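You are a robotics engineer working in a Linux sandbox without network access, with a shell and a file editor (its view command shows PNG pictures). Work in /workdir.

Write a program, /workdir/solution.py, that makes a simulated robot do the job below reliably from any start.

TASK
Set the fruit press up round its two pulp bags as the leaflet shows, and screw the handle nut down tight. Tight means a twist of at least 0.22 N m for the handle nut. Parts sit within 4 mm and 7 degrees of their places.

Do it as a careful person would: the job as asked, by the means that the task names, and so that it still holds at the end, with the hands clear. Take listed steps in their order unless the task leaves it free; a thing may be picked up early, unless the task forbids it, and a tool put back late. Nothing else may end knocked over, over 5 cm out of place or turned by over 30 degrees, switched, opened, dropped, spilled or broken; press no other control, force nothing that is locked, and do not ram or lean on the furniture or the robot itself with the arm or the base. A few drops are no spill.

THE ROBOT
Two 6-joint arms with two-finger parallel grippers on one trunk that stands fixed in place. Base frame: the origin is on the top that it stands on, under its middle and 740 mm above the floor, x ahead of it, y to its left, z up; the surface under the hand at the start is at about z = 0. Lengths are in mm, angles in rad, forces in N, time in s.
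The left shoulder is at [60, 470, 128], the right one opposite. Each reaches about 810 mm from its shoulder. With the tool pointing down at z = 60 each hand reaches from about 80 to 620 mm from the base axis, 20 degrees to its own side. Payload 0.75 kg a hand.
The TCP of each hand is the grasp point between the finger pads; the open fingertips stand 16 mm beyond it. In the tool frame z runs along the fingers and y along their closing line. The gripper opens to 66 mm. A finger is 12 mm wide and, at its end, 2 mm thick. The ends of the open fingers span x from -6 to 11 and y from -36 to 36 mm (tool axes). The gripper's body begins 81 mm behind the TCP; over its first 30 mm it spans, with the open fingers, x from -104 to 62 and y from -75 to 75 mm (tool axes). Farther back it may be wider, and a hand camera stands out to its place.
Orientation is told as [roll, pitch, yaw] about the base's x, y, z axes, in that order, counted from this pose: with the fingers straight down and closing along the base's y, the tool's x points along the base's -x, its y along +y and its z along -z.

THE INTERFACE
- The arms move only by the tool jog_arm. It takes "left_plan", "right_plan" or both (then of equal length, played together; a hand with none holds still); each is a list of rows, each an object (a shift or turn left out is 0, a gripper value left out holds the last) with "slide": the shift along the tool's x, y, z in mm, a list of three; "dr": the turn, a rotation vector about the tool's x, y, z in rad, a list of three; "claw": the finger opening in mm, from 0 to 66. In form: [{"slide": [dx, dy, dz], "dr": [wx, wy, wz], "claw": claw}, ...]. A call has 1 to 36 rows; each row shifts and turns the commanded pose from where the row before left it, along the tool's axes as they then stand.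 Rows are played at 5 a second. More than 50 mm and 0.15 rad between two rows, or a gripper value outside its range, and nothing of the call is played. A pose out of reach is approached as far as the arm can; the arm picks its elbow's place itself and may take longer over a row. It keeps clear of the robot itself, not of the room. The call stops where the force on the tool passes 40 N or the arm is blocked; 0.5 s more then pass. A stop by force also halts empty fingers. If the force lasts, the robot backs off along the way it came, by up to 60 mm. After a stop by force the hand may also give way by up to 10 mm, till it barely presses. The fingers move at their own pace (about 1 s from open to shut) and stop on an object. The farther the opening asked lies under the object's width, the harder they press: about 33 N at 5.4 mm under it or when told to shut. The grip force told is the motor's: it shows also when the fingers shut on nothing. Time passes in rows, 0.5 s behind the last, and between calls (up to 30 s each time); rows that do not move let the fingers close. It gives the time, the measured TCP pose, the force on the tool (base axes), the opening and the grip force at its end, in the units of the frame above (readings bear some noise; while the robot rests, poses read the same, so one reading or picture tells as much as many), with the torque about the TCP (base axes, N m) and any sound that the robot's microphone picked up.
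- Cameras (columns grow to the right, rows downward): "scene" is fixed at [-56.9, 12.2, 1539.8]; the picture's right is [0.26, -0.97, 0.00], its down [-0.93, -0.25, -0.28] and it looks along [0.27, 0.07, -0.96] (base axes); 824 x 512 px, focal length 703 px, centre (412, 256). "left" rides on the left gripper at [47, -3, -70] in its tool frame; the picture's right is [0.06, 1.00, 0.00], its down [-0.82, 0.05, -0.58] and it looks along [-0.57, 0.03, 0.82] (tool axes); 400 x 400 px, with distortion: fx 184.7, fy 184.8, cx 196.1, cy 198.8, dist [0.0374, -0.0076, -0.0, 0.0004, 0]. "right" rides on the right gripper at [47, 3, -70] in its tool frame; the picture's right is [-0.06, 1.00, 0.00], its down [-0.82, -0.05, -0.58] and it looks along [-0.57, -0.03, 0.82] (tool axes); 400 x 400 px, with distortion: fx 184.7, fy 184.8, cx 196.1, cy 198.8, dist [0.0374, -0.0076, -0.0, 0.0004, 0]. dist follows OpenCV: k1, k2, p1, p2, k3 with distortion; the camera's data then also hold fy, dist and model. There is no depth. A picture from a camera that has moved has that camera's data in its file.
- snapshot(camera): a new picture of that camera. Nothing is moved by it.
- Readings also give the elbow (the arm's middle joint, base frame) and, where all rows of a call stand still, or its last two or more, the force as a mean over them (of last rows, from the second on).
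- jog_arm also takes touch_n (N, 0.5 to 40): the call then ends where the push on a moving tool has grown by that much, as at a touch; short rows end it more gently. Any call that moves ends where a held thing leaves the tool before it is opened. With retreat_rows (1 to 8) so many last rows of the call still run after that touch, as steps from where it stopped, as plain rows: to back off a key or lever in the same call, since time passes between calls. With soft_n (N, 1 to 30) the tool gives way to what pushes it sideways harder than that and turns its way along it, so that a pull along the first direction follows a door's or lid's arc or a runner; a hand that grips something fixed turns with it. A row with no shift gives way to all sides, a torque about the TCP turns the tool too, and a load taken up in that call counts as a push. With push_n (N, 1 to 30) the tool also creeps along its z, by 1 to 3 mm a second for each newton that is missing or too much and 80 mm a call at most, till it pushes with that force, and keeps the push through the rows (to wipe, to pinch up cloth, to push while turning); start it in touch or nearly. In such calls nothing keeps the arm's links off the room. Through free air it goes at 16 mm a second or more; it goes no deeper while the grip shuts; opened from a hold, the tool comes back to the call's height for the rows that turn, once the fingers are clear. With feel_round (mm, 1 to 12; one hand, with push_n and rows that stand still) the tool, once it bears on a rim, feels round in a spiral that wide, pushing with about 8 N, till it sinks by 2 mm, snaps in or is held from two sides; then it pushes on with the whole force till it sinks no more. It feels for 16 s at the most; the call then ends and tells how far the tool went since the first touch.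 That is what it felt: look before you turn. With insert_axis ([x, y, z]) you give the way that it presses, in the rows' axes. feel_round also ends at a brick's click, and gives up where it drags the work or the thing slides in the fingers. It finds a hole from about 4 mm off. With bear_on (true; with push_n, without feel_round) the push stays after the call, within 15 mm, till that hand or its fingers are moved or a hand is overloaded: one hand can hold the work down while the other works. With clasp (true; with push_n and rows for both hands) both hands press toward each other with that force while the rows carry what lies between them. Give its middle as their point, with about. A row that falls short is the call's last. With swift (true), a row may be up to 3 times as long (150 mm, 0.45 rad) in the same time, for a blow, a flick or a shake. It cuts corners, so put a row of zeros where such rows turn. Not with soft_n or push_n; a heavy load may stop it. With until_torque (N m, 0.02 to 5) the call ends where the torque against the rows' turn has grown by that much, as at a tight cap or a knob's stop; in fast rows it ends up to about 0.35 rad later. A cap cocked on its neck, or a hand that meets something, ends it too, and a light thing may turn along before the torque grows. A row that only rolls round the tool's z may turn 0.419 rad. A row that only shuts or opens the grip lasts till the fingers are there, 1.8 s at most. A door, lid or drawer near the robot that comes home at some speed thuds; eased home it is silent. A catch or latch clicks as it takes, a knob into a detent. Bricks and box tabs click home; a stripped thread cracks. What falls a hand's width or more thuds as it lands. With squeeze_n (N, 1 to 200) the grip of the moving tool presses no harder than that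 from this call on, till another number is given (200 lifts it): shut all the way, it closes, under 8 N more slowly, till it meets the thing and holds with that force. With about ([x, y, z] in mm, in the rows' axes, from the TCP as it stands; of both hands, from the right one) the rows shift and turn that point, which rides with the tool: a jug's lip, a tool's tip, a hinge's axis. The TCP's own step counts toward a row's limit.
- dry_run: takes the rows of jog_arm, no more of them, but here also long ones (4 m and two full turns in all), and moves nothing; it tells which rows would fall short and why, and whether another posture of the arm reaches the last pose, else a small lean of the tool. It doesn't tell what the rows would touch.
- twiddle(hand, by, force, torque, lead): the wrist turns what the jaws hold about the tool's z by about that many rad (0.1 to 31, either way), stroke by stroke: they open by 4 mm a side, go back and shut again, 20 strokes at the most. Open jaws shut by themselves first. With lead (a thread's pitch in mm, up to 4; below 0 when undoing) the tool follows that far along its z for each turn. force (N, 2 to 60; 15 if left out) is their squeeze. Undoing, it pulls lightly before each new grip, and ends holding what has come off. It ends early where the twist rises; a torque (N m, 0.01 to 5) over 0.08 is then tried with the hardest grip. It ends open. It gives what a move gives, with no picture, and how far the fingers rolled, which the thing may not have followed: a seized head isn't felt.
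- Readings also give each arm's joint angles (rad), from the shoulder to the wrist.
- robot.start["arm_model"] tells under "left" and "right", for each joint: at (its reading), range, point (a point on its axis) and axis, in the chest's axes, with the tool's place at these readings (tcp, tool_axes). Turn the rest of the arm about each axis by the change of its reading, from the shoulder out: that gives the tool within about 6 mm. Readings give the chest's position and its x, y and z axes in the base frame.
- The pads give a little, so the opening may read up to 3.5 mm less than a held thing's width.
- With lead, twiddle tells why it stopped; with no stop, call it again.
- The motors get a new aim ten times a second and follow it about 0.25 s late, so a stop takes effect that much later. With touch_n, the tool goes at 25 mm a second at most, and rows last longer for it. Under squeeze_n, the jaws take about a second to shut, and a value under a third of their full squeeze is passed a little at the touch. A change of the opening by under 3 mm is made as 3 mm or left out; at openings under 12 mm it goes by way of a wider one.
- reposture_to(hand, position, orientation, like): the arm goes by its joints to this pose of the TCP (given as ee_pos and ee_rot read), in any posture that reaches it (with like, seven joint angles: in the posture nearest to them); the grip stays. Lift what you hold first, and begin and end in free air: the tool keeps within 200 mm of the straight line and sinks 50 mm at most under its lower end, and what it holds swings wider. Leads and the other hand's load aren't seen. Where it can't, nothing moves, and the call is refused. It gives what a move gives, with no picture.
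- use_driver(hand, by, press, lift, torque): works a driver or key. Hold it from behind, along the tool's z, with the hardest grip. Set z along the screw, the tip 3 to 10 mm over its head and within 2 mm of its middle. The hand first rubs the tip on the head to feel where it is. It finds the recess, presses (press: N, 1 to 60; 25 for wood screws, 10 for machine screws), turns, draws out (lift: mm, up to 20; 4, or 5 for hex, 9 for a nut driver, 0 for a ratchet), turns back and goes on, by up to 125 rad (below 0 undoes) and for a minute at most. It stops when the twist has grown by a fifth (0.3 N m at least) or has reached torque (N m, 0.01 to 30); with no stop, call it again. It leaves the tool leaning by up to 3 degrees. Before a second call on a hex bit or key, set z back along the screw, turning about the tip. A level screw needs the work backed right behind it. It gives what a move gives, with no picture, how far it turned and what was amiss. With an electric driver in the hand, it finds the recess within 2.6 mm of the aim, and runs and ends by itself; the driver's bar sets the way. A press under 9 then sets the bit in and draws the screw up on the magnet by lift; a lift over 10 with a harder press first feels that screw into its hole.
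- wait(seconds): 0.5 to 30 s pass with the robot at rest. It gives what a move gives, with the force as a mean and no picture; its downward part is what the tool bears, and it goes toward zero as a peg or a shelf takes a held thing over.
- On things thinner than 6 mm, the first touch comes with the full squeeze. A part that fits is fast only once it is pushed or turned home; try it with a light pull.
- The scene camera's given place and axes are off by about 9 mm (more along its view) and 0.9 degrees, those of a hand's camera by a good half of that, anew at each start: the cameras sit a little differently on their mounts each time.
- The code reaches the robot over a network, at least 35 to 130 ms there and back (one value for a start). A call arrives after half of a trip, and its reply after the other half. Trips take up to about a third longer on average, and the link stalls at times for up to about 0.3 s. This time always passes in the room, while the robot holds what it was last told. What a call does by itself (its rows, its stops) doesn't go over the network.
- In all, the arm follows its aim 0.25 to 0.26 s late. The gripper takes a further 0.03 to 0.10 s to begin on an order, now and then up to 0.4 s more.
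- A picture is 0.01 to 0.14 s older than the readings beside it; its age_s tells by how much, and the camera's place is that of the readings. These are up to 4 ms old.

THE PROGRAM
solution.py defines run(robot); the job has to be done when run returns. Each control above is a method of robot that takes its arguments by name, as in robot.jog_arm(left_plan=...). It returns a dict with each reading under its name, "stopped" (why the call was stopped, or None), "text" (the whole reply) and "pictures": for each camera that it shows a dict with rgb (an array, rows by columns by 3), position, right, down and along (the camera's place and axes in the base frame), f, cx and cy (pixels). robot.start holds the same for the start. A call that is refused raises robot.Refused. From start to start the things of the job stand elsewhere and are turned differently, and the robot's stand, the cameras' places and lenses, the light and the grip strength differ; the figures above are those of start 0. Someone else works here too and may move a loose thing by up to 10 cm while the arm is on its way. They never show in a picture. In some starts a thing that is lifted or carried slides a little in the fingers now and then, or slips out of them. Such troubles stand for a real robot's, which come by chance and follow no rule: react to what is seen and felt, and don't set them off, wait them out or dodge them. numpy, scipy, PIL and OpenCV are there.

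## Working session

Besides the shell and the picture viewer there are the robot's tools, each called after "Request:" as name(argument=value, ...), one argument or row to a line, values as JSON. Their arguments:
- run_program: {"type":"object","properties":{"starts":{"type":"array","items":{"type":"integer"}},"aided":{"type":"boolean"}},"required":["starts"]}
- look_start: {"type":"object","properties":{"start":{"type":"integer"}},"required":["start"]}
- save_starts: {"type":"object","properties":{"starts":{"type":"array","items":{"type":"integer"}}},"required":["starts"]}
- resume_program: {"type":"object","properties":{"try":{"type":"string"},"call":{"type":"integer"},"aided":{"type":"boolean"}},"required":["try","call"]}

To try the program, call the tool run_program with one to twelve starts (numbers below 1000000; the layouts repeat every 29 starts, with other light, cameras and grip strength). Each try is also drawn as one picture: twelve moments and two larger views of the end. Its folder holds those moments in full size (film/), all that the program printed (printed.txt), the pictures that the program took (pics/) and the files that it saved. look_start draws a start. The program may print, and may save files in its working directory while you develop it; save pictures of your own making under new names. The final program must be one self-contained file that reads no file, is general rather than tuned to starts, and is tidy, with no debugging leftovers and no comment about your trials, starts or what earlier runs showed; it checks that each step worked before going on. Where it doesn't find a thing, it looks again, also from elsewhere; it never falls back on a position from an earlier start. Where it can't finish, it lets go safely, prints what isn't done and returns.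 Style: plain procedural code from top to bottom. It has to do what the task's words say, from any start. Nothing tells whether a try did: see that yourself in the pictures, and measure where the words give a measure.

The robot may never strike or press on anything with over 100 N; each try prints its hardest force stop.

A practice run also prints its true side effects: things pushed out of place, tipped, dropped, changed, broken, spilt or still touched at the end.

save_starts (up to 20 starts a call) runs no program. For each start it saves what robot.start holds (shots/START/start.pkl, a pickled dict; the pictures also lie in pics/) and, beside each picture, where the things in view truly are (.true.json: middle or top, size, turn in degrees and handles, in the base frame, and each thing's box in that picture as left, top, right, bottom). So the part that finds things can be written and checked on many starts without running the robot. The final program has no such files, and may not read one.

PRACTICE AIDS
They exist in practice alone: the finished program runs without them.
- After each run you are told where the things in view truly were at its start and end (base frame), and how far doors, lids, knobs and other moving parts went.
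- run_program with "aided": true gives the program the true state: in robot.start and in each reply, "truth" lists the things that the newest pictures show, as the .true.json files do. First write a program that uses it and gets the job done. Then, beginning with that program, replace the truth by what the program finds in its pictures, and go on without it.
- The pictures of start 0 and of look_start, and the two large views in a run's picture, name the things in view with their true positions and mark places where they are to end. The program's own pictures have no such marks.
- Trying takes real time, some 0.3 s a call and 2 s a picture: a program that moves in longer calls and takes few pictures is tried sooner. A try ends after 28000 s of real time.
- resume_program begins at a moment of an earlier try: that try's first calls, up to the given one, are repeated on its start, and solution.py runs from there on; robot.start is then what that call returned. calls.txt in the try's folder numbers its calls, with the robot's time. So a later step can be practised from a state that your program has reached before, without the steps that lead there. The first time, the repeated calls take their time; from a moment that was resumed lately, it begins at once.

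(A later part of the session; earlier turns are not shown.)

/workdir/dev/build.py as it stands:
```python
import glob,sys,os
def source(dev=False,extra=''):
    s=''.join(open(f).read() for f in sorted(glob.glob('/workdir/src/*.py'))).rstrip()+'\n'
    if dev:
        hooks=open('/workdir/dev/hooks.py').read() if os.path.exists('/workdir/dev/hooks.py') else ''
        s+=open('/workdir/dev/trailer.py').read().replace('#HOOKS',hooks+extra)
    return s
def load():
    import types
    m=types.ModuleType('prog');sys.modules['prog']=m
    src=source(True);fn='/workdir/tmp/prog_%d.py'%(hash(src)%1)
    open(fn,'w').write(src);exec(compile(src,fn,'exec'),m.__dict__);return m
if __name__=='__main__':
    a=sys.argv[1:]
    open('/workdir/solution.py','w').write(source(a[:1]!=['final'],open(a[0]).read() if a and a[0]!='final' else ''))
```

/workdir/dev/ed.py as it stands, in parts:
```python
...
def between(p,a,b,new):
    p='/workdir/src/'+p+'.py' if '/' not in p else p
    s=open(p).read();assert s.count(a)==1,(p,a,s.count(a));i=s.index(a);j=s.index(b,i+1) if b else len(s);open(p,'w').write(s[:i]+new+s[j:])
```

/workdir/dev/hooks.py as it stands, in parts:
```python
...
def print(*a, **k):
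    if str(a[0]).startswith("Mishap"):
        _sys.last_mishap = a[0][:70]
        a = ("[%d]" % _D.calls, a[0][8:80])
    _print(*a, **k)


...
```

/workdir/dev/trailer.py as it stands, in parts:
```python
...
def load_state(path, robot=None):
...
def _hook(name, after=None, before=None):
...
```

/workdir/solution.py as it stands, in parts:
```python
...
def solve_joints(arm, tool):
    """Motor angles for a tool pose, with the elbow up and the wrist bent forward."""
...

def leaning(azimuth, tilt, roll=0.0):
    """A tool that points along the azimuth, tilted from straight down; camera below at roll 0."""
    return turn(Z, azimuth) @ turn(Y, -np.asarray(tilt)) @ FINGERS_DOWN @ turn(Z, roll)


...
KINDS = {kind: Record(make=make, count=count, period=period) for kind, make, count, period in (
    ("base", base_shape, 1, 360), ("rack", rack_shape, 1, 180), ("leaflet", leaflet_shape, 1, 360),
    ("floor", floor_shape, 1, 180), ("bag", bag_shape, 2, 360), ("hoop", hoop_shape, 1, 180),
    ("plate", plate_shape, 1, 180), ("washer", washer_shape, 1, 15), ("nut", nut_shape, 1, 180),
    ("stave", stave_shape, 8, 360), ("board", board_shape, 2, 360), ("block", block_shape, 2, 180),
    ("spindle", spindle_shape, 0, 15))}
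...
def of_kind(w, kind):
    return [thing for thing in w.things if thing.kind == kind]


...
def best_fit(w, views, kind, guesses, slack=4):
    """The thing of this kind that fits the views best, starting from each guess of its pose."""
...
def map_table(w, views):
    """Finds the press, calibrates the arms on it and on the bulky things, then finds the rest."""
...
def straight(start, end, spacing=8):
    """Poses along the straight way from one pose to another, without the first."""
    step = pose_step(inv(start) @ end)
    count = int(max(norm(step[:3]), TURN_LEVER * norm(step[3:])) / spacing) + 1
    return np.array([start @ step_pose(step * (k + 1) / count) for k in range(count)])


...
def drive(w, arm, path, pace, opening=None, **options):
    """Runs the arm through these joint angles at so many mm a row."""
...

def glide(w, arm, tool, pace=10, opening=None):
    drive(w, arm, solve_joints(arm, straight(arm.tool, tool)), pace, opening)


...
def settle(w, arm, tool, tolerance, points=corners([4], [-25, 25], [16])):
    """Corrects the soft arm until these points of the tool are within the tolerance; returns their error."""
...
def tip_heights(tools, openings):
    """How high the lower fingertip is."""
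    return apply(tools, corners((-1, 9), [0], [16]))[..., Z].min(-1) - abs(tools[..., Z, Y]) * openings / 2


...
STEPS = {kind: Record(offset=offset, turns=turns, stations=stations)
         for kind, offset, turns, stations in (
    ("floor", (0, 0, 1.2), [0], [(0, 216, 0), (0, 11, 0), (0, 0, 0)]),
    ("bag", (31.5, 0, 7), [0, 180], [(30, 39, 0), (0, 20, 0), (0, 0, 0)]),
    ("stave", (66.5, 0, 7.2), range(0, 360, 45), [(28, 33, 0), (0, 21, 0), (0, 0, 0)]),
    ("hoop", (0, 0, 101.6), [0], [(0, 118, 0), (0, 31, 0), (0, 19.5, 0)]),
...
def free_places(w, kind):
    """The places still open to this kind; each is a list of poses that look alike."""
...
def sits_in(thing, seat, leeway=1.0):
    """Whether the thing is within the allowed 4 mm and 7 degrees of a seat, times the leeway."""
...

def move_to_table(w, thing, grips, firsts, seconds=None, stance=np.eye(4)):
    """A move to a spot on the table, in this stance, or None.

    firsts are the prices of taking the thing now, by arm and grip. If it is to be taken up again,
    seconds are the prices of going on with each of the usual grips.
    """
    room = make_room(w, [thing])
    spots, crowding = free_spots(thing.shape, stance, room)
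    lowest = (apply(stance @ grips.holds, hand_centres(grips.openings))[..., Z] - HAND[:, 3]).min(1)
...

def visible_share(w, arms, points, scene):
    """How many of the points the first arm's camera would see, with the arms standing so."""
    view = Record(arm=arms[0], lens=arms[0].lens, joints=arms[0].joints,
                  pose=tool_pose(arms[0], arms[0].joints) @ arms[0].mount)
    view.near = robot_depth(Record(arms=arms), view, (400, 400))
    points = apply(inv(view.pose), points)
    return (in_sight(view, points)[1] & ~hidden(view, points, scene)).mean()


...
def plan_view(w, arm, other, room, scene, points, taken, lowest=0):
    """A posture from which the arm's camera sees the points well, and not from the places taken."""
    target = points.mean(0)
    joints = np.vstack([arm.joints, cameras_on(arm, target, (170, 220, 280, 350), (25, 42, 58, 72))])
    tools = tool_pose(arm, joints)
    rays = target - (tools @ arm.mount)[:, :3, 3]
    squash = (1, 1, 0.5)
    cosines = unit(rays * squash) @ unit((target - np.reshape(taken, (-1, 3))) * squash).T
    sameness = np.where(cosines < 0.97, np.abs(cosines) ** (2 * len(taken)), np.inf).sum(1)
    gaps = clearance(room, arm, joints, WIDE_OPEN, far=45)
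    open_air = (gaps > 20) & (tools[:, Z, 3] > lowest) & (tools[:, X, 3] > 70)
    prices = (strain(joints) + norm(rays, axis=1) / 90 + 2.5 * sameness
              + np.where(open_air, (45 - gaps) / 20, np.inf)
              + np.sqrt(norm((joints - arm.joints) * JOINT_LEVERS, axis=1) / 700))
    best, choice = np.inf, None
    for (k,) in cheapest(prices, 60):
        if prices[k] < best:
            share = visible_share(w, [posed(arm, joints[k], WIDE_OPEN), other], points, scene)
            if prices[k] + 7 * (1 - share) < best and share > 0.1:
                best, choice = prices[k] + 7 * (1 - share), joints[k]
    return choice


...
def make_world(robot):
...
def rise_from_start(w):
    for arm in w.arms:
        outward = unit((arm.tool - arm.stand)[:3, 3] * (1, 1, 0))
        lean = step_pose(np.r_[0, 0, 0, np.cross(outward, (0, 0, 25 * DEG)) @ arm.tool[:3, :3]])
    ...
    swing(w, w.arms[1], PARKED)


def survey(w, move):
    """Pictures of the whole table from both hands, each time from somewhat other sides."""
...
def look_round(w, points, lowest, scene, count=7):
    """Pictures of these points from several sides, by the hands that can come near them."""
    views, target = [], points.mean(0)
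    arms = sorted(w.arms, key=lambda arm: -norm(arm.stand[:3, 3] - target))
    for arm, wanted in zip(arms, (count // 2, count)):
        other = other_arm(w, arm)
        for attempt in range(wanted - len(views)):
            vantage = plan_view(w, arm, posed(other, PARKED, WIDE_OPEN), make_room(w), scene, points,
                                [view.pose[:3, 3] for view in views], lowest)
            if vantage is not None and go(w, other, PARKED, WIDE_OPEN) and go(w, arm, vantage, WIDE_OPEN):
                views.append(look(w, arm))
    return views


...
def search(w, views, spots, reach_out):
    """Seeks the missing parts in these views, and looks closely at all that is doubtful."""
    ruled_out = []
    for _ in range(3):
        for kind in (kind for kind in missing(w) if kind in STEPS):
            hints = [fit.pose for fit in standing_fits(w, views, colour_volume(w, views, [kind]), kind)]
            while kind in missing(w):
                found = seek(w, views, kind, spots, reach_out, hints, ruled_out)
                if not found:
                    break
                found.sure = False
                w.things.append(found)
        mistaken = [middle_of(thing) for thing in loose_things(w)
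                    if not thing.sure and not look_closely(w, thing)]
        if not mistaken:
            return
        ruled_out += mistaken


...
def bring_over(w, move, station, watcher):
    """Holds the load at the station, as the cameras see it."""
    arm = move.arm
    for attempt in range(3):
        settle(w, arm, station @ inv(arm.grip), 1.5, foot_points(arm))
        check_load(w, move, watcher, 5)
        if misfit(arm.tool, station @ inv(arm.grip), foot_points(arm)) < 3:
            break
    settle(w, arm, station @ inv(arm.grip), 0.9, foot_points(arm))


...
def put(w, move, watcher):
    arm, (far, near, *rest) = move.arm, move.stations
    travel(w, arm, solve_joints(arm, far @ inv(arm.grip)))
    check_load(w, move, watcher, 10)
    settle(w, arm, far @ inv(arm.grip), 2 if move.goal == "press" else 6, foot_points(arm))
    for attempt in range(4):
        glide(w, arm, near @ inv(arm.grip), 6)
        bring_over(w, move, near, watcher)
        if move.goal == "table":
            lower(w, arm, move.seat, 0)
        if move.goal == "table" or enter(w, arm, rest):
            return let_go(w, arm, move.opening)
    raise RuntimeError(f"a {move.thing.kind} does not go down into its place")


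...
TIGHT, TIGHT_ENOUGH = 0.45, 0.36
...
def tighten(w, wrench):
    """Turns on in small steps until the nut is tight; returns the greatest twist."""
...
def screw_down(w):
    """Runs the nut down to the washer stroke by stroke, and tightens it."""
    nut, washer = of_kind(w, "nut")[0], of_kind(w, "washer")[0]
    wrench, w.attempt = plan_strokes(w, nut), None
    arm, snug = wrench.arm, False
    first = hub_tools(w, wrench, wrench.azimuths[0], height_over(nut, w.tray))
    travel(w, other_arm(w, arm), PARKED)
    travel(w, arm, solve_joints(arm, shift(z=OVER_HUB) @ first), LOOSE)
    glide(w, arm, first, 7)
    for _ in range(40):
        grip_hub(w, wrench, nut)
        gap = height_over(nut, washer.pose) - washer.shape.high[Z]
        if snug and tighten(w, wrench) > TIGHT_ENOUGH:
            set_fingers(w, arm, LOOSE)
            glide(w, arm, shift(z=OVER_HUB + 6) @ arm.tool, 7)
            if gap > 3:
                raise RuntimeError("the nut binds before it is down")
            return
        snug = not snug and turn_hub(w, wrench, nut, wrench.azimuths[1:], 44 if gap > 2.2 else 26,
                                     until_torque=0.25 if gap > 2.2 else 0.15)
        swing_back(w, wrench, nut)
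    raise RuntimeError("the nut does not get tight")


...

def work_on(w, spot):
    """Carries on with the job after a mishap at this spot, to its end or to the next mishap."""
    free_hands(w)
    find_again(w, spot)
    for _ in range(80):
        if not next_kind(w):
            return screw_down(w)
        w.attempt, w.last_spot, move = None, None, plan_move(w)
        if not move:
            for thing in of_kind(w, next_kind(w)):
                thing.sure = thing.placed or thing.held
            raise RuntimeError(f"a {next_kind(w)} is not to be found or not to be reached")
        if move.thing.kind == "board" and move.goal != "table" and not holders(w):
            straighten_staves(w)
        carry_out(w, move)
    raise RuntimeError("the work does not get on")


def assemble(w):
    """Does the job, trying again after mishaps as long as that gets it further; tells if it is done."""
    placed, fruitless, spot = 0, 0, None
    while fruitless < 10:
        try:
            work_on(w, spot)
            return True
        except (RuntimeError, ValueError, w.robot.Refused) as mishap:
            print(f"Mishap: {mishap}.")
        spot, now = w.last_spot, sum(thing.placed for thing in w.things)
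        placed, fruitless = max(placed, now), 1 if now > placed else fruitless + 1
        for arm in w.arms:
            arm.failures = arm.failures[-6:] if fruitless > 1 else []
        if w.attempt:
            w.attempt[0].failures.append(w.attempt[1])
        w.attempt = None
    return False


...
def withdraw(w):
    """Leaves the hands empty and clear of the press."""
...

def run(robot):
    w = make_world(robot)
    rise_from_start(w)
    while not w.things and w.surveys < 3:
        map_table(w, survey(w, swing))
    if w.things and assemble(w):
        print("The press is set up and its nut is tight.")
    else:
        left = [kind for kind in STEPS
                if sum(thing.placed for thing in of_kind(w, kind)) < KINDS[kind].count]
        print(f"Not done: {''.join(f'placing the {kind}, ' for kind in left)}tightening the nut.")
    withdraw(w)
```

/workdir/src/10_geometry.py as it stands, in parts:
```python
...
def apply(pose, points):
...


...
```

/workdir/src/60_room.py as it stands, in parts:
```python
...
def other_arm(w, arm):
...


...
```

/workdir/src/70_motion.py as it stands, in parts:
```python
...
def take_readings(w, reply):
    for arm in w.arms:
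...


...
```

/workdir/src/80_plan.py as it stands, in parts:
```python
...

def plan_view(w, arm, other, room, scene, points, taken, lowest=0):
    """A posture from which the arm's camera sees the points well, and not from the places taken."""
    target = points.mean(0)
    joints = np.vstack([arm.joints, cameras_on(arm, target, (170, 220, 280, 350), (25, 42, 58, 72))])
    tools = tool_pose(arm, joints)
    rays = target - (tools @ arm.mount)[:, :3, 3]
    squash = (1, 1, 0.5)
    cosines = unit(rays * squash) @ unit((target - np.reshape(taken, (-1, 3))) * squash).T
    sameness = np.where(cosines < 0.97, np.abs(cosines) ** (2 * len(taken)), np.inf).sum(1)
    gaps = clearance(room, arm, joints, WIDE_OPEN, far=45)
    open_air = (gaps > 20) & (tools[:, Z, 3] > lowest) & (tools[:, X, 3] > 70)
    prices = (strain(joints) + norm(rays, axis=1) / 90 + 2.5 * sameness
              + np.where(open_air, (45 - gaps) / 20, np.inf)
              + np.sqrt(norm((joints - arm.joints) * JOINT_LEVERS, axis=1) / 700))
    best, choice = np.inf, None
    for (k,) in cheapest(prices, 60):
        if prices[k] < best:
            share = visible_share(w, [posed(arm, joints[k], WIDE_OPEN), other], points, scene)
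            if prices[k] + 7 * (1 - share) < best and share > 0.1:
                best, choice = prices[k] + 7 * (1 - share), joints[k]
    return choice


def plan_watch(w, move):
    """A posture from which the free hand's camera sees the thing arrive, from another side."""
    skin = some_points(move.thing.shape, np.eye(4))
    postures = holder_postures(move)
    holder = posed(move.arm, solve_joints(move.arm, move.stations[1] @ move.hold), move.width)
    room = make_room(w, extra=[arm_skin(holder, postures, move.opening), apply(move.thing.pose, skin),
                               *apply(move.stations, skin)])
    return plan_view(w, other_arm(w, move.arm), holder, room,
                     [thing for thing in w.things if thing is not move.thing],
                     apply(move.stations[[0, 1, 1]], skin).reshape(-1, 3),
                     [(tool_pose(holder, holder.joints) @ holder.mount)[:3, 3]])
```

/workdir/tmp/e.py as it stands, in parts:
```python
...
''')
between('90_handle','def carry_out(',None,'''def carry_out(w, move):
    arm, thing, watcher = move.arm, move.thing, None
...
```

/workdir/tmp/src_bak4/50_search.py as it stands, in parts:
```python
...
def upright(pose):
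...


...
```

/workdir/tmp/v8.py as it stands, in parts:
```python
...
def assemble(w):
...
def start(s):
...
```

```bash
cd /workdir && cat src/60_room.py; python dev/build.py final; awk 'length>110' solution.py | wc -l; awk 'length>100' solution.py | wc -l; wc -l solution.py; python -m pyflakes solution.py 2>&1 | head
```

```text
# ---------------------------------------------------------------- keeping clear

BACK_WALL, SIDE_WALLS, FAR, CARRY = 795.0, 800.0, 60.0, 42.0
PARKED = np.array([0.1, -0.8, 1.9, 0, 1.6, 0])
JOINT_LEVERS = np.array([500, 450, 350, 140, 200, 110.0])


def box_balls(sides, cell):
    """Balls (x, y, z, radius) that fill a box."""
    counts = [max(1, round((high - low) / cell)) for low, high in sides]
    centres = corners(*[np.linspace(*side, 2 * n + 1)[1::2] for side, n in zip(sides, counts)])
    return np.c_[centres, np.full(len(centres), 0.5 * norm(np.ptp(sides, axis=1) / counts))]


def finger_balls():
    balls = []
    for z in (14.5, 11.5, 8, 3.5, -2, -9, -17, -27, -39, -53, -68):
        low, high, inner, outer = finger_section(z)
        radius = (outer - inner) / 2 + 0.6
        balls += [(x, (inner + outer) / 2, z, radius)
                  for x in np.linspace(low + 0.8 * radius, high - 0.8 * radius, 3)]
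    return np.array(balls)


FINGER = finger_balls()
BODY = np.vstack([box_balls(sides, 26) for sides in HAND_BOXES])
HAND = np.vstack([FINGER, FINGER * (1, -1, 1, 1), BODY])
HAND_SPREAD = np.outer(np.repeat([0.5, -0.5, 0], [len(FINGER), len(FINGER), len(BODY)]), (0, 1, 0))
FORE_BALLS = np.array([(x, 0, 0, 42) for x in range(0, 331, 30)], float)
UPPER_BALLS = np.array([(max(0, z - 240), 0, z, 52) for z in range(180, 301, 40)], float)
RADII = np.r_[HAND[:, 3], FORE_BALLS[:, 3], UPPER_BALLS[:, 3]]


def hand_centres(opening):
    return HAND[:, :3] + np.multiply.outer(opening, HAND_SPREAD)


def ball_centres(arm, joints, opening):
    upper, fore, _, tool = links(arm, joints)
    return np.concatenate([apply(tool, hand_centres(opening)), apply(fore, FORE_BALLS[:, :3]),
                           apply(upper, UPPER_BALLS[:, :3])], -2)


def ball_skin(centres, radii):
    directions = unit(np.delete(corners(*[(-1, 0, 1)] * 3), 13, 0))
    return (centres[..., None, :] + radii[:, None, None] * directions).reshape(-1, 3)


def arm_skin(arm, joints, opening):
    """Points all over the arm in one posture or several."""
    return ball_skin(ball_centres(arm, joints, opening), RADII)


def fixtures():
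    """Points all over the arms' pedestals and the camera post between them."""
    solids = [lathe([(55, 0), (55, 50), (30, 60), (30, 700)])]
    solids += [lathe([(108, 0), (108, 30), (98, 35), (98, 165)], centre=(60, y)) for y in (470, -470)]
    return np.vstack([skin_points(vertices[faces], 6) for vertices, faces in solids])


def other_arm(w, arm):
    return w.arms[arm is w.arms[0]]


def make_room(w, without=(), extra=()):
    """All that stands on the table, but for some things, and with some more points."""
    points = [apply(thing.pose, thing.shape.skin) for thing in w.things
              if not thing.held and not any(thing is item for item in without)]
    return cKDTree(np.vstack([w.fixtures, *points, *extra]), 32, False, balanced_tree=False)


def room_round(w, arm):
    """The room as this arm finds it, with the other arm in it."""
    other = other_arm(w, arm)
    extra = [arm_skin(other, other.joints, other.opening)]
    if other.load:
        extra.append(apply(other.load.pose, other.load.shape.skin))
    return make_room(w, extra=extra)


def ball_gaps(room, centres, radii, far):
    """How far each ball is from the room, the table and the walls, up to far."""
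    gaps = np.empty(centres.shape[:-1])
    for group in (radii < 13, (radii >= 13) & (radii < 35), radii >= 35):
        if group.any():
            gaps[..., group] = room.query(centres[..., group, :], eps=0.03,
                                          distance_upper_bound=far + radii[group].max())[0]
    planes = np.minimum(BACK_WALL - centres[..., X], SIDE_WALLS - abs(centres[..., Y]))
    return np.minimum(np.minimum(gaps, np.minimum(planes, centres[..., Z] + 2.5)) - radii, far)


def clearance(room, arm, joints, opening, load=None, far=FAR):
    """The least gap between the arm, with a load given by points in its tool's frame, and all else."""
    centres = ball_centres(arm, joints, opening)
    gaps = ball_gaps(room, centres, RADII, far).min(-1)
    bulky = np.flatnonzero((HAND[:, 3] > 10) & (HAND[:, Z] > -130))[::2]
    points, radii = centres[..., bulky, :], RADII[bulky]
    if load is not None:
        carried, size = apply(tool_pose(arm, joints), load), np.full(len(load), 3.0)
        gaps = np.minimum(gaps, ball_gaps(room, carried, size, far).min(-1))
        points, radii = np.concatenate([points, carried[..., ::4, :]], -2), np.r_[radii, size[::4]]
    limbs = np.r_[len(HAND):len(HAND) + 9:2, len(RADII) - len(UPPER_BALLS):len(RADII)]
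    own = norm(points[..., None, :] - centres[..., None, limbs, :], axis=-1)
    return np.minimum(gaps, 2 * (own - radii[:, None] - RADII[limbs] + 8).min((-1, -2)))


def finger_gap(w, arm):
    count = 2 * len(FINGER)
    centres = apply(arm.tool, hand_centres(arm.opening)[:count])
    return ball_gaps(room_round(w, arm), centres, RADII[:count], FAR).min()


def load_points(arm):
    if not arm.load:
        return None
    skin = arm.load.shape.skin
    cells = np.round(skin / 13).astype(int) @ [1 << 24, 1 << 12, 1]
    return apply(arm.grip, skin[np.unique(cells, return_index=True)[1]])


def burden(arm, joints, kind):
    """A price for carrying such a thing far from the shoulder; infinite where that would stall."""
    torque = shoulder_load(arm, joints, MASSES.get(kind, 0))
    return np.where(torque < 12.4, 4 * np.clip(torque - 11.2, 0, None) ** 2, np.inf)


def low_postures(arm, goal):
    """Postures that hold the load upright and low, on the way to the goal and to either side of it."""
    loads = tool_pose(arm, np.linspace(arm.joints, goal, 8)) @ arm.grip
    places = np.linspace(loads[0, :2, 3], loads[-1, :2, 3], len(loads))
    aside = unit(places[-1] - places[0])[::-1] * (-1, 1)
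    turns = turn(Z, np.array([heading(load) for load in loads])) @ inv(arm.grip)
    return [reach(arm, shift(*(places + off * aside).T, height) @ turns)
            for off in (0, -70, 70, -150, 150) for height in (CARRY, 100, 160, loads[-1, Z, 3])]


def way_points(arm, goal, low, extra):
    """Postures round the straight way to the goal; extra ones are scattered at random."""
    direct = np.linspace(arm.joints, goal, 5)
    tools = tool_pose(arm, direct)
    inward = unit((arm.stand - tools)[:, :2, 3]).T
    lifted = [reach(arm, shift(*(back * inward), up) @ tools)
              for up in (60, 130, 210) for back in (0, 90, 190)]
    drawn = [reach(arm, tools[[0, -1]] @ shift(z=-back)) for back in (40, 100)]
    folded = [direct + share * (PARKED - direct) * (0, 1, 1, 0, 0.5, 0) for share in (0.2, 0.5, 1)]
    nodes = np.vstack(lifted + drawn + folded + (low_postures(arm, goal) if low else []))
    nodes = nodes[~np.isnan(nodes[:, 0])]
    random = np.random.default_rng(extra)
    scattered = random.choice(np.vstack([nodes, direct, direct]), extra) + random.normal(
        size=(extra, 6)) * random.uniform(10, 70, (extra, 1)) / JOINT_LEVERS
    return np.vstack([nodes, np.clip(scattered, JOINT_LOW, JOINT_HIGH)])


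def cheapest_route(nodes, toll, caution):
    """The cheapest way from the first node to the second, as joint angles and gaps, or None.

    Legs are examined only once they look best; caution makes long unexamined legs look worse.
    """
    tolls, lengths = toll(nodes)[0], norm((nodes[:, None] - nodes) * JOINT_LEVERS, axis=-1) + 1e-3
    costs = lengths * (tolls[:, None] + tolls) / 2 * (1 + caution * lengths) + 40
    best, route, legs = np.inf, None, {}
    while len(legs) < (150 if route is None else 30):
        total, previous = dijkstra(costs, indices=1, return_predecessors=True)
        if best <= 1.1 * total[0]:
            break
        stops = [0]
        while stops[-1] != 1:
            stops.append(previous[stops[-1]])
        chain = list(zip(stops, stops[1:]))
        for a, b in set(chain) - set(legs):
            joints = np.linspace(nodes[a], nodes[b], int(lengths[a, b] / 18) + 2)[1:]
            cost, gaps = toll(joints)
            legs[a, b] = np.c_[joints, gaps]
            costs[a, b] = costs[b, a] = lengths[a, b] * cost.mean() + 40
        if sum(costs[leg] for leg in chain) < best:
            best, route = sum(costs[leg] for leg in chain), np.vstack([legs[leg] for leg in chain])
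    return None if route is None else (route[:, :6], route[:, 6])


def find_route(w, arm, goal):
    """A way to the goal that keeps wide of all things, or None.

    An empty hand goes high. A load goes low and upright where it can, in case it falls.
    """
    room, load = room_round(w, arm), load_points(arm)
    ends = np.array([arm.joints, goal])
    end_gaps = clearance(room, arm, ends, arm.opening, load)
    if end_gaps[1] < -6:
        return None

    def toll(joints):
        gaps, tools = clearance(room, arm, joints, arm.opening, load), tool_pose(arm, joints)
        away = norm((joints[:, None] - ends) * JOINT_LEVERS, axis=-1)
        needed = np.minimum((end_gaps - 2 + 0.12 * away).min(1), 14)
        height = apply(tools, HAND[:1, :3] if load is None else load)[..., Z].min(-1)
        cost = 1 + 8 * (1 - gaps / FAR) ** 3
        if low:
            cost += np.clip(height - CARRY, 0, None) / 40
        else:
            cost += np.clip(170 - height, 0, None) / 25
        if arm.load:
            cost += (5 * np.sqrt(np.clip(1 - (tools @ arm.grip)[:, Z, Z], 0, 0.2))
                     + np.minimum(burden(arm, joints, arm.load.kind), 20))
        return np.where(gaps > needed, cost, np.inf), gaps

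    for low, extra in [(True, 0)] * bool(arm.load) + [(False, 0), (False, 60), (False, 200)]:
        route = cheapest_route(np.vstack([ends, way_points(arm, goal, low, extra)]), toll, low / 500)
        if route:
            return route
    return None


4
88
2775 solution.py
python3.13: No module named pyflakes
```

```bash
cd /workdir && cat > tmp/unused.py <<'EOF'
import ast,re,collections
src=open('solution.py').read();t=ast.parse(src)
loads=collections.Counter(n.id for n in ast.walk(t) if isinstance(n,ast.Name) and isinstance(n.ctx,ast.Load))
for n in t.body:
    names=[]
    if isinstance(n,ast.FunctionDef): names=[n.name]
    elif isinstance(n,ast.Assign): names=[x.id for tg in n.targets for x in ast.walk(tg) if isinstance(x,ast.Name)]
    elif isinstance(n,(ast.Import,ast.ImportFrom)): names=[a.asname or a.name for a in n.names]
    for k in names:
        if not loads[k]: print('unused top',k)
for f in ast.walk(t):
    if isinstance(f,ast.FunctionDef):
        L={n.id for n in ast.walk(f) if isinstance(n,ast.Name) and isinstance(n.ctx,ast.Load)}
        S={n.id for n in ast.walk(f) if isinstance(n,ast.Name) and isinstance(n.ctx,ast.Store)}|{a.arg for a in f.args.args}
        for k in S-L-{'_'}: print('unused local',f.name,k)
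attrs=collections.Counter(n.attr for n in ast.walk(t) if isinstance(n,ast.Attribute) and isinstance(n.ctx,ast.Load))
sets={n.attr for n in ast.walk(t) if isinstance(n,ast.Attribute) and isinstance(n.ctx,ast.Store)}
sets|={k.arg for n in ast.walk(t) if isinstance(n,ast.Call) and getattr(n.func,'id','')=='Record' for k in n.keywords if k.arg}
print('attrs never read',[a for a in sets if not attrs[a]])
# default arguments never overridden
calls=collections.defaultdict(list)
for n in ast.walk(t):
    if isinstance(n,ast.Call) and isinstance(n.func,ast.Name): calls[n.func.id].append(n)
for f in t.body:
    if isinstance(f,ast.FunctionDef):
        a=f.args.args;nd=len(f.args.defaults)
        for i,x in enumerate(a[len(a)-nd:],len(a)-nd):
            used=[len(c.args)>i or any(isinstance(y,ast.Starred) for y in c.args) or any(k.arg in (x.arg,None) for k in c.keywords) for c in calls[f.name]]
            if not any(used): print('default never changed',f.name,x.arg)
            if used and all(used): print('default never used',f.name,x.arg)
for i,l in enumerate(src.split('\n'),1):
    if len(l)>110: print(i,len(l),l)
print([m for m in re.findall(r'\n{4,}',src)].__len__(),'triple blanks')
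EOF
python tmp/unused.py; grep -n "print(" solution.py; grep -n "^ *#" solution.py | grep -v "# -----" | cut -c1-130; sed -n 288,298p src/80_plan.py
```

```text
unused local colour_volume votes
unused local colour_volume total
unused local visible_share w
unused local look_round attempt
unused local bring_over attempt
unused local put attempt
attrs never read ['force', 'covariance']
default never used leaning roll
default never used glide pace
default never changed glide opening
default never used move_to_table seconds
893 112     return sorted((best_fit(w, views, kind, poses, slack) for poses in guesses), key=lambda thing: -thing.merit)
1574 113     rise = np.clip(apply(thing.pose, thing.shape.skin)[:, Z].min() + 1.5 - tip_heights(tools, openings), 0, None)
2169 111         found.placed = any(sits_in(found, seat, 0.8) for place in free_places(w, found.kind) for seat in place)
2517 114     """Reaches in with shut fingers, and pushes a tipped stave's top out to this radius; it then falls upright."""
1 triple blanks
2734:            print(f"Mishap: {mishap}.")
2761:            print(f"Mishap while withdrawing: {mishap}.")
2770:        print("The press is set up and its nut is tight.")
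2774:        print(f"Not done: {''.join(f'placing the {kind}, ' for kind in left)}tightening the nut.")
362:# How to make each shape, how many there are, and after how many degrees it looks the same again.
372:# These are the same upside down.
382:# Hue (degrees), hue tolerance and the least and most saturation, in log(R/G), log(B/G).
1313:# Per joint, in rad: the lag from friction, and what each mm of the hand's lever adds to it and to the sag.
1468:# Grips for a thing that stands: the pads' x and y, the lowest z of the fingertips, the tool's
1469:# azimuths, the width between the pads and a price for being second best.
1485:# Where a thing can be pinched from any side: the x, y and z of the middle between the pads, the
1486:# closing axis, turns about the thing's z that give more such places, the width and a price.
1612:# In the leaflet's order. For each kind: its offset from the spindle and height over the tray, the
1613:# turns about the spindle that give its places, and the stations on the way there, each as the
1614:# distance outward from the place, the height above it and the outward lean in degrees. The first
1615:# two are clear of the press; at the last the fingers open. A board goes in aslant, so that its rim
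1616:# spreads the staves; the hoop is let go once it is round their tips.
2036:# Tool poses of the left arm for the survey: x, y, z, azimuth, tilt, roll; the right one mirrors them.
2503:# A stave whose top has come this close to the spindle bars the way to a board.
2560:# Twists in N m, as the motors tell them: the one aimed at, and the least that is taken as tight.
def cheapest(prices, count=1):
    """The indices of the lowest finite prices."""
    order = np.argsort(prices, axis=None)[:count]
    return [np.unravel_index(k, prices.shape) for k in order if np.isfinite(prices.flat[k])]


def make_move(w, thing, grips, arm, grip, seat, stations, goal):
    """A move of a thing by an arm. Its goal is the "press", the "table" or the other "hand"."""
    return Record(thing=thing, arm=w.arms[arm], grip=grips.poses[grip], hold=grips.holds[grip],
                  width=grips.widths[grip], opening=grips.openings[grip], lift=way_out(w, thing),
                  seat=seat, stations=stations, goal=goal, usual=grips is w.grips[thing.kind])
```

```bash
cd /workdir && python - <<'EOF'
import sys
sys.path.insert(0,'dev'); from ed import *
import inspect; print(inspect.signature(sub))
EOF
cat dev/ed.py; grep -n "visible_share\|leaning(.*)" src/*.py | grep -c . ; grep -n "glide(" src/*.py | grep -v "def glide" | awk -F'glide' '{print $2}' | grep -c opening; grep -n "\.force\|covariance" src/*.py dev/*.py tmp/v8.py | cut -c1-120; grep -n "tighten" dev/hooks.py dev/trailer.py | cut -c1-150; python - <<'EOF'
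import re
s=open('/workdir/solution.py').read()
for m in re.finditer(r'\n{4,}',s): print(repr(s[m.start()-60:m.end()+60]))
for m in re.finditer(r'[^\n]\n\n?# -----',s): print('few blanks',repr(s[m.start()-30:m.end()+70]))
EOF
```

```text
(p, a, b, n=1)
def sub(p,a,b,n=1):
    p='/workdir/src/'+p+'.py' if '/' not in p else p
    s=open(p).read();assert s.count(a)==n,(p,a,s.count(a));open(p,'w').write(s.replace(a,b))
def between(p,a,b,new):
    p='/workdir/src/'+p+'.py' if '/' not in p else p
    s=open(p).read();assert s.count(a)==1,(p,a,s.count(a));i=s.index(a);j=s.index(b,i+1) if b else len(s);open(p,'w').write(s[:i]+new+s[j:])
7
0
src/40_vision.py:298:    return Record(unknowns=unknowns, slots=slots, covariance=inv(information), pairs=pairs)
src/70_motion.py:28:        arm.force = np.array(reply[arm.name + "_ft_force"])
dev/hooks.py:42:_hook("glide", lambda r, w, a, tool, *p: tr("   glide %.0f" % norm((_T.g - tool)[:3, 3]), "err", ((a.too
dev/hooks.py:65:_hook("turn_hub", lambda r, w, wr, *a, **k: tr("stroke", r, "az %.0f" % ((hub_azimuth(w, wr) - wr.azimut
dev/hooks.py:66:_hook("tighten", lambda r, w, wr: say("tighten %.2f" % r))
')\n        if route:\n            return route\n    return None\n\n\n\n\n# ----------------------------------------------------------'
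few blanks 'is in (X, Y, Z))] @ inv(middle)\n# ---------------------------------------------------------------- pictures\n\n'
```

```bash
cd /workdir && python - <<'EOF'
import sys,glob,re
sys.path.insert(0,'dev'); from ed import *
sub('40_vision',"covariance=inv(information), ","")
sub('70_motion','''        arm.force = np.array(reply[arm.name + "_ft_force"])\n''','')
sub('70_motion','''def glide(w, arm, tool, pace=10, opening=None):
    drive(w, arm, solve_joints(arm, straight(arm.tool, tool)), pace, opening)''','''def glide(w, arm, tool, pace):
    """Moves the tool straight to this pose at so many mm a row."""
    drive(w, arm, solve_joints(arm, straight(arm.tool, tool)), pace)''')
sub('20_arms',"def leaning(azimuth, tilt, roll=0.0):","def leaning(azimuth, tilt, roll):")
sub('80_plan',"firsts, seconds=None, stance=np.eye(4)):","firsts, seconds, stance=np.eye(4)):")
sub('80_plan',"def visible_share(w, arms,","def visible_share(arms,")
sub('80_plan',"visible_share(w, [posed","visible_share([posed")
sub('85_survey',"for attempt in range(wanted","for _ in range(wanted")
sub('90_handle','''    for attempt in range(3):
        settle(w, arm, station''','''    for _ in range(3):
        settle(w, arm, station''')
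sub('90_handle',"for attempt in range(4):","for _ in range(4):")
sub('50_search','''    return sorted((best_fit(w, views, kind, poses, slack) for poses in guesses), key=lambda thing: -thing.merit)''',
'''    fits = [best_fit(w, views, kind, poses, slack) for poses in guesses]
    return sorted(fits, key=lambda thing: -thing.merit)''')
sub('80_plan','''    rise = np.clip(apply(thing.pose, thing.shape.skin)[:, Z].min() + 1.5 - tip_heights(tools, openings), 0, None)''',
'''    lowest = apply(thing.pose, thing.shape.skin)[:, Z].min()
    rise = np.clip(lowest + 1.5 - tip_heights(tools, openings), 0, None)''')
sub('85_survey','''        found.placed = any(sits_in(found, seat, 0.8) for place in free_places(w, found.kind) for seat in place)''',
'''        found.placed = any(sits_in(found, seat, 0.8)
                           for place in free_places(w, found.kind) for seat in place)''')
sub('92_staves','''"""Reaches in with shut fingers, and pushes a tipped stave's top out to this radius; it then falls upright."""''',
'''"""Pushes a tipped stave's top out to this radius with shut fingers; it then falls upright."""''')
sub('95_nut','''    """Runs the nut down to the washer stroke by stroke, and tightens it."""''','''    """Runs the nut down to the washer stroke by stroke, and tightens it; returns the twist."""''')
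sub('95_nut','''        if snug and tighten(w, wrench) > TIGHT_ENOUGH:
''','''        twist = tighten(w, wrench) if snug else 0
        if twist > TIGHT_ENOUGH:
''')
sub('95_nut','''                raise RuntimeError("the nut binds before it is down")
            return
''','''                raise RuntimeError("the nut binds before it is down")
            return twist
''')
sub('99_run','''    """Does the job, trying again after mishaps as long as that gets it further; tells if it is done."""''',
'''    """Does the job, trying again after mishaps while that gets it further; returns the nut's twist, or 0."""''')
sub('99_run','''            work_on(w, spot)
            return True
''','''            return work_on(w, spot)
''')
sub('99_run','''        w.attempt = None
    return False
''','''        w.attempt = None
    return 0
''')
between('99_run','def run(robot):',None,'''def find_press(w):
    """Surveys the table, again from other sides if need be; tells whether the press is found."""
    try:
        rise_from_start(w)
        while not w.things and w.surveys < 3:
            map_table(w, survey(w, swing))
    except (RuntimeError, ValueError, w.robot.Refused) as mishap:
        print(f"Mishap while looking round: {mishap}.")
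    return w.tray is not None


def run(robot):
    w = make_world(robot)
    twist = assemble(w) if find_press(w) else 0
    if twist:
        print(f"The press is set up and its nut is tight: the motors tell a twist of {twist:.2f} N m.")
    else:
        left = [kind for kind in STEPS
                if sum(thing.placed for thing in of_kind(w, kind)) < KINDS[kind].count]
        print(f"Not done: {''.join(f'placing the {kind}, ' for kind in left)}tightening the nut.")
    withdraw(w)
''')
# uniform blank lines between the sections
for f in sorted(glob.glob('src/*.py')):
    s=open(f).read().strip('\n')+'\n'
    open(f,'w').write(s if f.endswith('10_geometry.py') else '\n\n'+s)
s=open('dev/hooks.py').read()
s+='''
_hook("take_readings", lambda r, w, reply: [setattr(a, "force", np.array(reply[a.name + "_ft_force"])) for a in w.arms])
'''
open('dev/hooks.py','w').write(s)
EOF
python dev/build.py final && python tmp/unused.py; cat tmp/v8.py | head -30; tail -45 solution.py
```

```text
unused local colour_volume total
unused local colour_volume votes
unused local plan_view w
attrs never read []
0 triple blanks
import sys;sys.path.insert(0,'dev')
from fake import *
import io
prog.locate=lambda w,a,t:None
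prog.fit_to_press=lambda w,v,ts,*a:[setattr(t,"support",1-0.001*(t.kind=="nut" and t.pose[2,3]<236)) for t in ts]
prog.as_it_leans=lambda w,v,t:make_thing(w,"stave",t.pose@turn(Y,-0.1*(np.random.rand()<0.15)))
prog.say=lambda *a:None
prog.seek_load=lambda *a:None
prog.filling=lambda *a:(1,1)
prog.aims_for=lambda a,j:tool_pose(a.told,j);prog.tr=lambda *a:out.append(' '.join(map(str,a)))
tk=prog.take_readings
def take(w,r):
    tk(w,r)
    for n in of_kind(w,'nut'):
        if n.placed and height_over(n,w.tray)<183:
            for a in w.arms:a.torque=np.array([0,0,.5])
prog.take_readings=take
def sf(w,arm,o,**k):
    m=w.move
    if not o and not k: return jog(w,arm,[{'claw':0}])
    jog(w,arm,[{'claw':o or (35 if not next_kind(w) else (m if m.arm is arm else m.onward).width)}])
prog.set_fingers=sf
out=[];np.random.seed(int(__import__("os").environ.get("SEED",0)))
def assemble(w):
    prog.find_again=lambda *a:None
    try: work_on(w,None);return True
    except RuntimeError as e: print('MISHAP',e,*out[-8:],sep='\n');return False
def start(s):
    f=Fake(s);w=make_world(f);rise_from_start(w);swing(w,w.arms[0],PARKED)
    return f,w
            w.attempt[0].failures.append(w.attempt[1])
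        w.attempt = None
    return 0


def drop_loads(w):
    for arm in holders(w):
        set_down_here(w, arm)


def park(w):
    for arm in w.arms:
        go(w, arm, PARKED)


def withdraw(w):
    """Leaves the hands empty and clear of the press."""
    for step in (free_hands, drop_loads, park):
        try:
            step(w)
        except (RuntimeError, ValueError, w.robot.Refused) as mishap:
            print(f"Mishap while withdrawing: {mishap}.")


def find_press(w):
    """Surveys the table, again from other sides if need be; tells whether the press is found."""
    try:
        rise_from_start(w)
        while not w.things and w.surveys < 3:
            map_table(w, survey(w, swing))
    except (RuntimeError, ValueError, w.robot.Refused) as mishap:
        print(f"Mishap while looking round: {mishap}.")
    return w.tray is not None


def run(robot):
    w = make_world(robot)
    twist = assemble(w) if find_press(w) else 0
    if twist:
        print(f"The press is set up and its nut is tight: the motors tell a twist of {twist:.2f} N m.")
    else:
        left = [kind for kind in STEPS
                if sum(thing.placed for thing in of_kind(w, kind)) < KINDS[kind].count]
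        print(f"Not done: {''.join(f'placing the {kind}, ' for kind in left)}tightening the nut.")
    withdraw(w)
```

```bash
cd /workdir && python - <<'EOF'
import sys
sys.path.insert(0,'dev'); from ed import *
sub('80_plan',"def plan_view(w, arm,","def plan_view(arm,")
sub('80_plan','''    return plan_view(w, other_arm(w, move.arm), holder, room,''','''    return plan_view(other_arm(w, move.arm), holder, room,''')
sub('85_survey',"plan_view(w, arm,","plan_view(arm,")
EOF
grep -n "plan_view" dev/*.py src/*.py | cut -c1-140
for r in 137 139 131 128; do echo $r; grep -E "stroke" runs/044_start$r/trace.txt | tail -4 | cut -c1-110; tail -22 runs/044_start$r/trace.txt | grep glide | awk '{printf "%s ", $NF}'; echo; done
```

```text
src/80_plan.py:540:def plan_view(arm, other, room, scene, points, taken, lowest=0):
src/80_plan.py:570:    return plan_view(other_arm(w, move.arm), holder, room,
src/85_survey.py:72:            vantage = plan_view(arm, posed(other, PARKED, WIDE_OPEN), make_room(w), scene, points,
137
[771 1399] stroke False az -151 T [ 0.28 -0.17  0.07] F [ -8.  -10.8   0.6]
[777 1412] stroke False az -151 T [ 0.39 -0.26  0.04] F [-6.3 -9.3 -3.8]
[783 1423] stroke True az -3 T [ 0.25 -0.31 -0.05] F [-3.6 -2.7 -4.7]
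[807 1453] stroke True az -37 T [ 0.16 -0.1  -0.12] F [-0.4  0.8 -4.9]
-0.04 0.29 0.37 0.40 0.37 0.27 -0.03 
139
[954 1956] stroke False az -150 T [-0.08 -0.41  0.09] F [-9.7  8.7  0.4]
[960 1970] stroke False az -150 T [ 0.12 -0.26  0.06] F [-8.6  8.2  0.2]
[966 1987] stroke False az -151 T [-0.21 -0.26  0.06] F [-9.5  8.6 -0.1]
[972 2002] stroke True az -110 T [ 0.16  0.35 -0.26] F [0.1 1.7 6.2]
-0.01 -0.02 -0.03 0.39 0.41 0.37 0.25 -0.07 
131
[778 1547] stroke False az -150 T [-0.09 -0.01  0.1 ] F [-4.4  6.   3.3]
[785 1563] stroke False az -150 T [-0.24 -0.19  0.06] F [-5.4  6.6 -0.3]
[791 1579] stroke False az -150 T [-0.27 -0.32  0.06] F [-6.2  7.4 -0.1]
[797 1594] stroke True az -91 T [-0.04  0.3  -0.28] F [-0.5  2.7  6.4]
0.06 -0.06 0.39 0.46 -0.03 
128
[946 1956] stroke False az -150 T [-0.15  0.    0.07] F [-8.7  7.1 -0.2]
[952 1969] stroke False az -151 T [-0.12 -0.16  0.04] F [-10.9   9.8  -1.1]
[958 1985] stroke False az -150 T [-0.16 -0.15  0.08] F [-9.   8.1 -0.2]
[964 2000] stroke True az -104 T [ 0.09  0.04 -0.03] F [-0.7  0.2  4.4]
-0.03 0.05 0.23 0.08 0.19 0.46 -0.03 
```

```bash
cd /workdir && cat > tmp/g3.py <<'EOF'
import sys,glob,pickle;sys.path.insert(0,'dev')
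import build,numpy as np
m=build.load();globals().update({k:v for k,v in vars(m).items() if not k.startswith('__')})
for d in sorted(glob.glob('runs/044_start*')+glob.glob('runs/031_start*')):
    st=sorted(glob.glob(d+'/state_*_nut_*.pkl'))
    if not st: continue
    w=load_state(st[-1]);f=open(d+'/log.pkl','rb');L=[]
    while True:
        try:n,kw,r=pickle.load(f)
        except EOFError:break
        r['pictures']=None;L.append((n,kw,r))
    strokes=[(k,kw,r) for k,(n,kw,r) in enumerate(L) if 'until_torque' in kw]
    h='left' if 'left_plan' in strokes[-1][1] else 'right';arm=w.arms[h=='right']
    def T(r):
        take_readings(w,r);lever=(arm.tool-w.tray)[:3,3]/1e3
        return arm.torque[2],arm.torque[2]+np.cross(lever,arm.force)[2],norm(lever[:2])*1e3
    free=np.array([T(r) for k,kw,r in strokes if not r['stopped']])
    last=[T(r) for n,kw,r in L[strokes[-1][0]+1:] if n=='jog_arm' and h+'_plan' in kw and r[h+'_grip_width']<40]
    last=np.array(last)
    print(d[5:],'free read %.2f axis %.2f (sd %.2f)'%(*free[:,:2].mean(0),free[:,1].std()),'peak read %.2f axis %.2f lever %.0f'%(*last[:,:2].max(0),last[-1,2]),'grip %.0f'%max(r.get(h+'_gripper_force',0) for n,kw,r in L[-12:]),'net %.2f'%(last[:,1].max()-free[:,1].mean()))
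EOF
timeout 550 python tmp/g3.py
```

```text
031_start116 free read 0.07 axis 0.12 (sd 0.02) peak read 0.55 axis 0.56 lever 5 grip 29 net 0.44
031_start118 free read 0.08 axis 0.13 (sd 0.02) peak read 0.58 axis 0.60 lever 4 grip 33 net 0.47
031_start119 free read 0.08 axis 0.08 (sd 0.02) peak read 0.48 axis 0.48 lever 0 grip 25 net 0.40
031_start120 free read 0.06 axis 0.09 (sd 0.01) peak read 0.53 axis 0.57 lever 6 grip 34 net 0.48
031_start121 free read 0.07 axis 0.14 (sd 0.02) peak read 0.47 axis 0.47 lever 2 grip 29 net 0.33
031_start122 free read 0.07 axis 0.08 (sd 0.02) peak read 0.44 axis 0.44 lever 1 grip 34 net 0.37
031_start123 free read 0.06 axis 0.10 (sd 0.02) peak read 0.49 axis 0.50 lever 2 grip 34 net 0.39
031_start124 free read 0.07 axis 0.10 (sd 0.02) peak read 0.53 axis 0.55 lever 4 grip 30 net 0.45
031_start125 free read 0.07 axis 0.14 (sd 0.03) peak read 0.56 axis 0.57 lever 4 grip 33 net 0.44
031_start126 free read 0.06 axis 0.12 (sd 0.02) peak read 0.48 axis 0.51 lever 5 grip 33 net 0.38
031_start127 free read 0.06 axis 0.14 (sd 0.02) peak read 0.52 axis 0.54 lever 4 grip 30 net 0.40
044_start128 free read 0.07 axis 0.12 (sd 0.02) peak read 0.46 axis 0.46 lever 2 grip 33 net 0.35
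044_start129 free read 0.06 axis 0.12 (sd 0.02) peak read 0.55 axis 0.56 lever 3 grip 33 net 0.44
044_start130 free read 0.08 axis 0.13 (sd 0.02) peak read 0.52 axis 0.52 lever 2 grip 34 net 0.39
044_start131 free read 0.07 axis 0.11 (sd 0.02) peak read 0.46 axis 0.47 lever 2 grip 33 net 0.36
044_start132 free read 0.07 axis 0.12 (sd 0.02) peak read 0.52 axis 0.52 lever 2 grip 27 net 0.41
044_start133 free read 0.07 axis 0.06 (sd 0.02) peak read 0.48 axis 0.51 lever 5 grip 34 net 0.45
044_start134 free read 0.06 axis 0.10 (sd 0.02) peak read 0.46 axis 0.46 lever 1 grip 33 net 0.36
044_start135 free read 0.07 axis 0.12 (sd 0.02) peak read 0.51 axis 0.53 lever 4 grip 33 net 0.41
044_start136 free read 0.07 axis 0.12 (sd 0.02) peak read 0.52 axis 0.54 lever 4 grip 30 net 0.42
044_start137 free read 0.07 axis 0.06 (sd 0.02) peak read 0.40 axis 0.40 lever 1 grip 27 net 0.34
044_start138 free read 0.08 axis 0.11 (sd 0.01) peak read 0.51 axis 0.52 lever 3 grip 27 net 0.40
044_start139 free read 0.06 axis 0.11 (sd 0.02) peak read 0.41 axis 0.41 lever 2 grip 29 net 0.30
```

```bash
cd /workdir && python dev/build.py && (SEED=1 timeout 450 python tmp/v8.py 9 2>&1 | tail -30)
```

```text
9 True cpu 39 sim 1294 calls 491 pics 171 noroute 0 travels 119 [10, 11, 12, 12, 14, 14, 14, 14, 14, 15] strokes 15
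```

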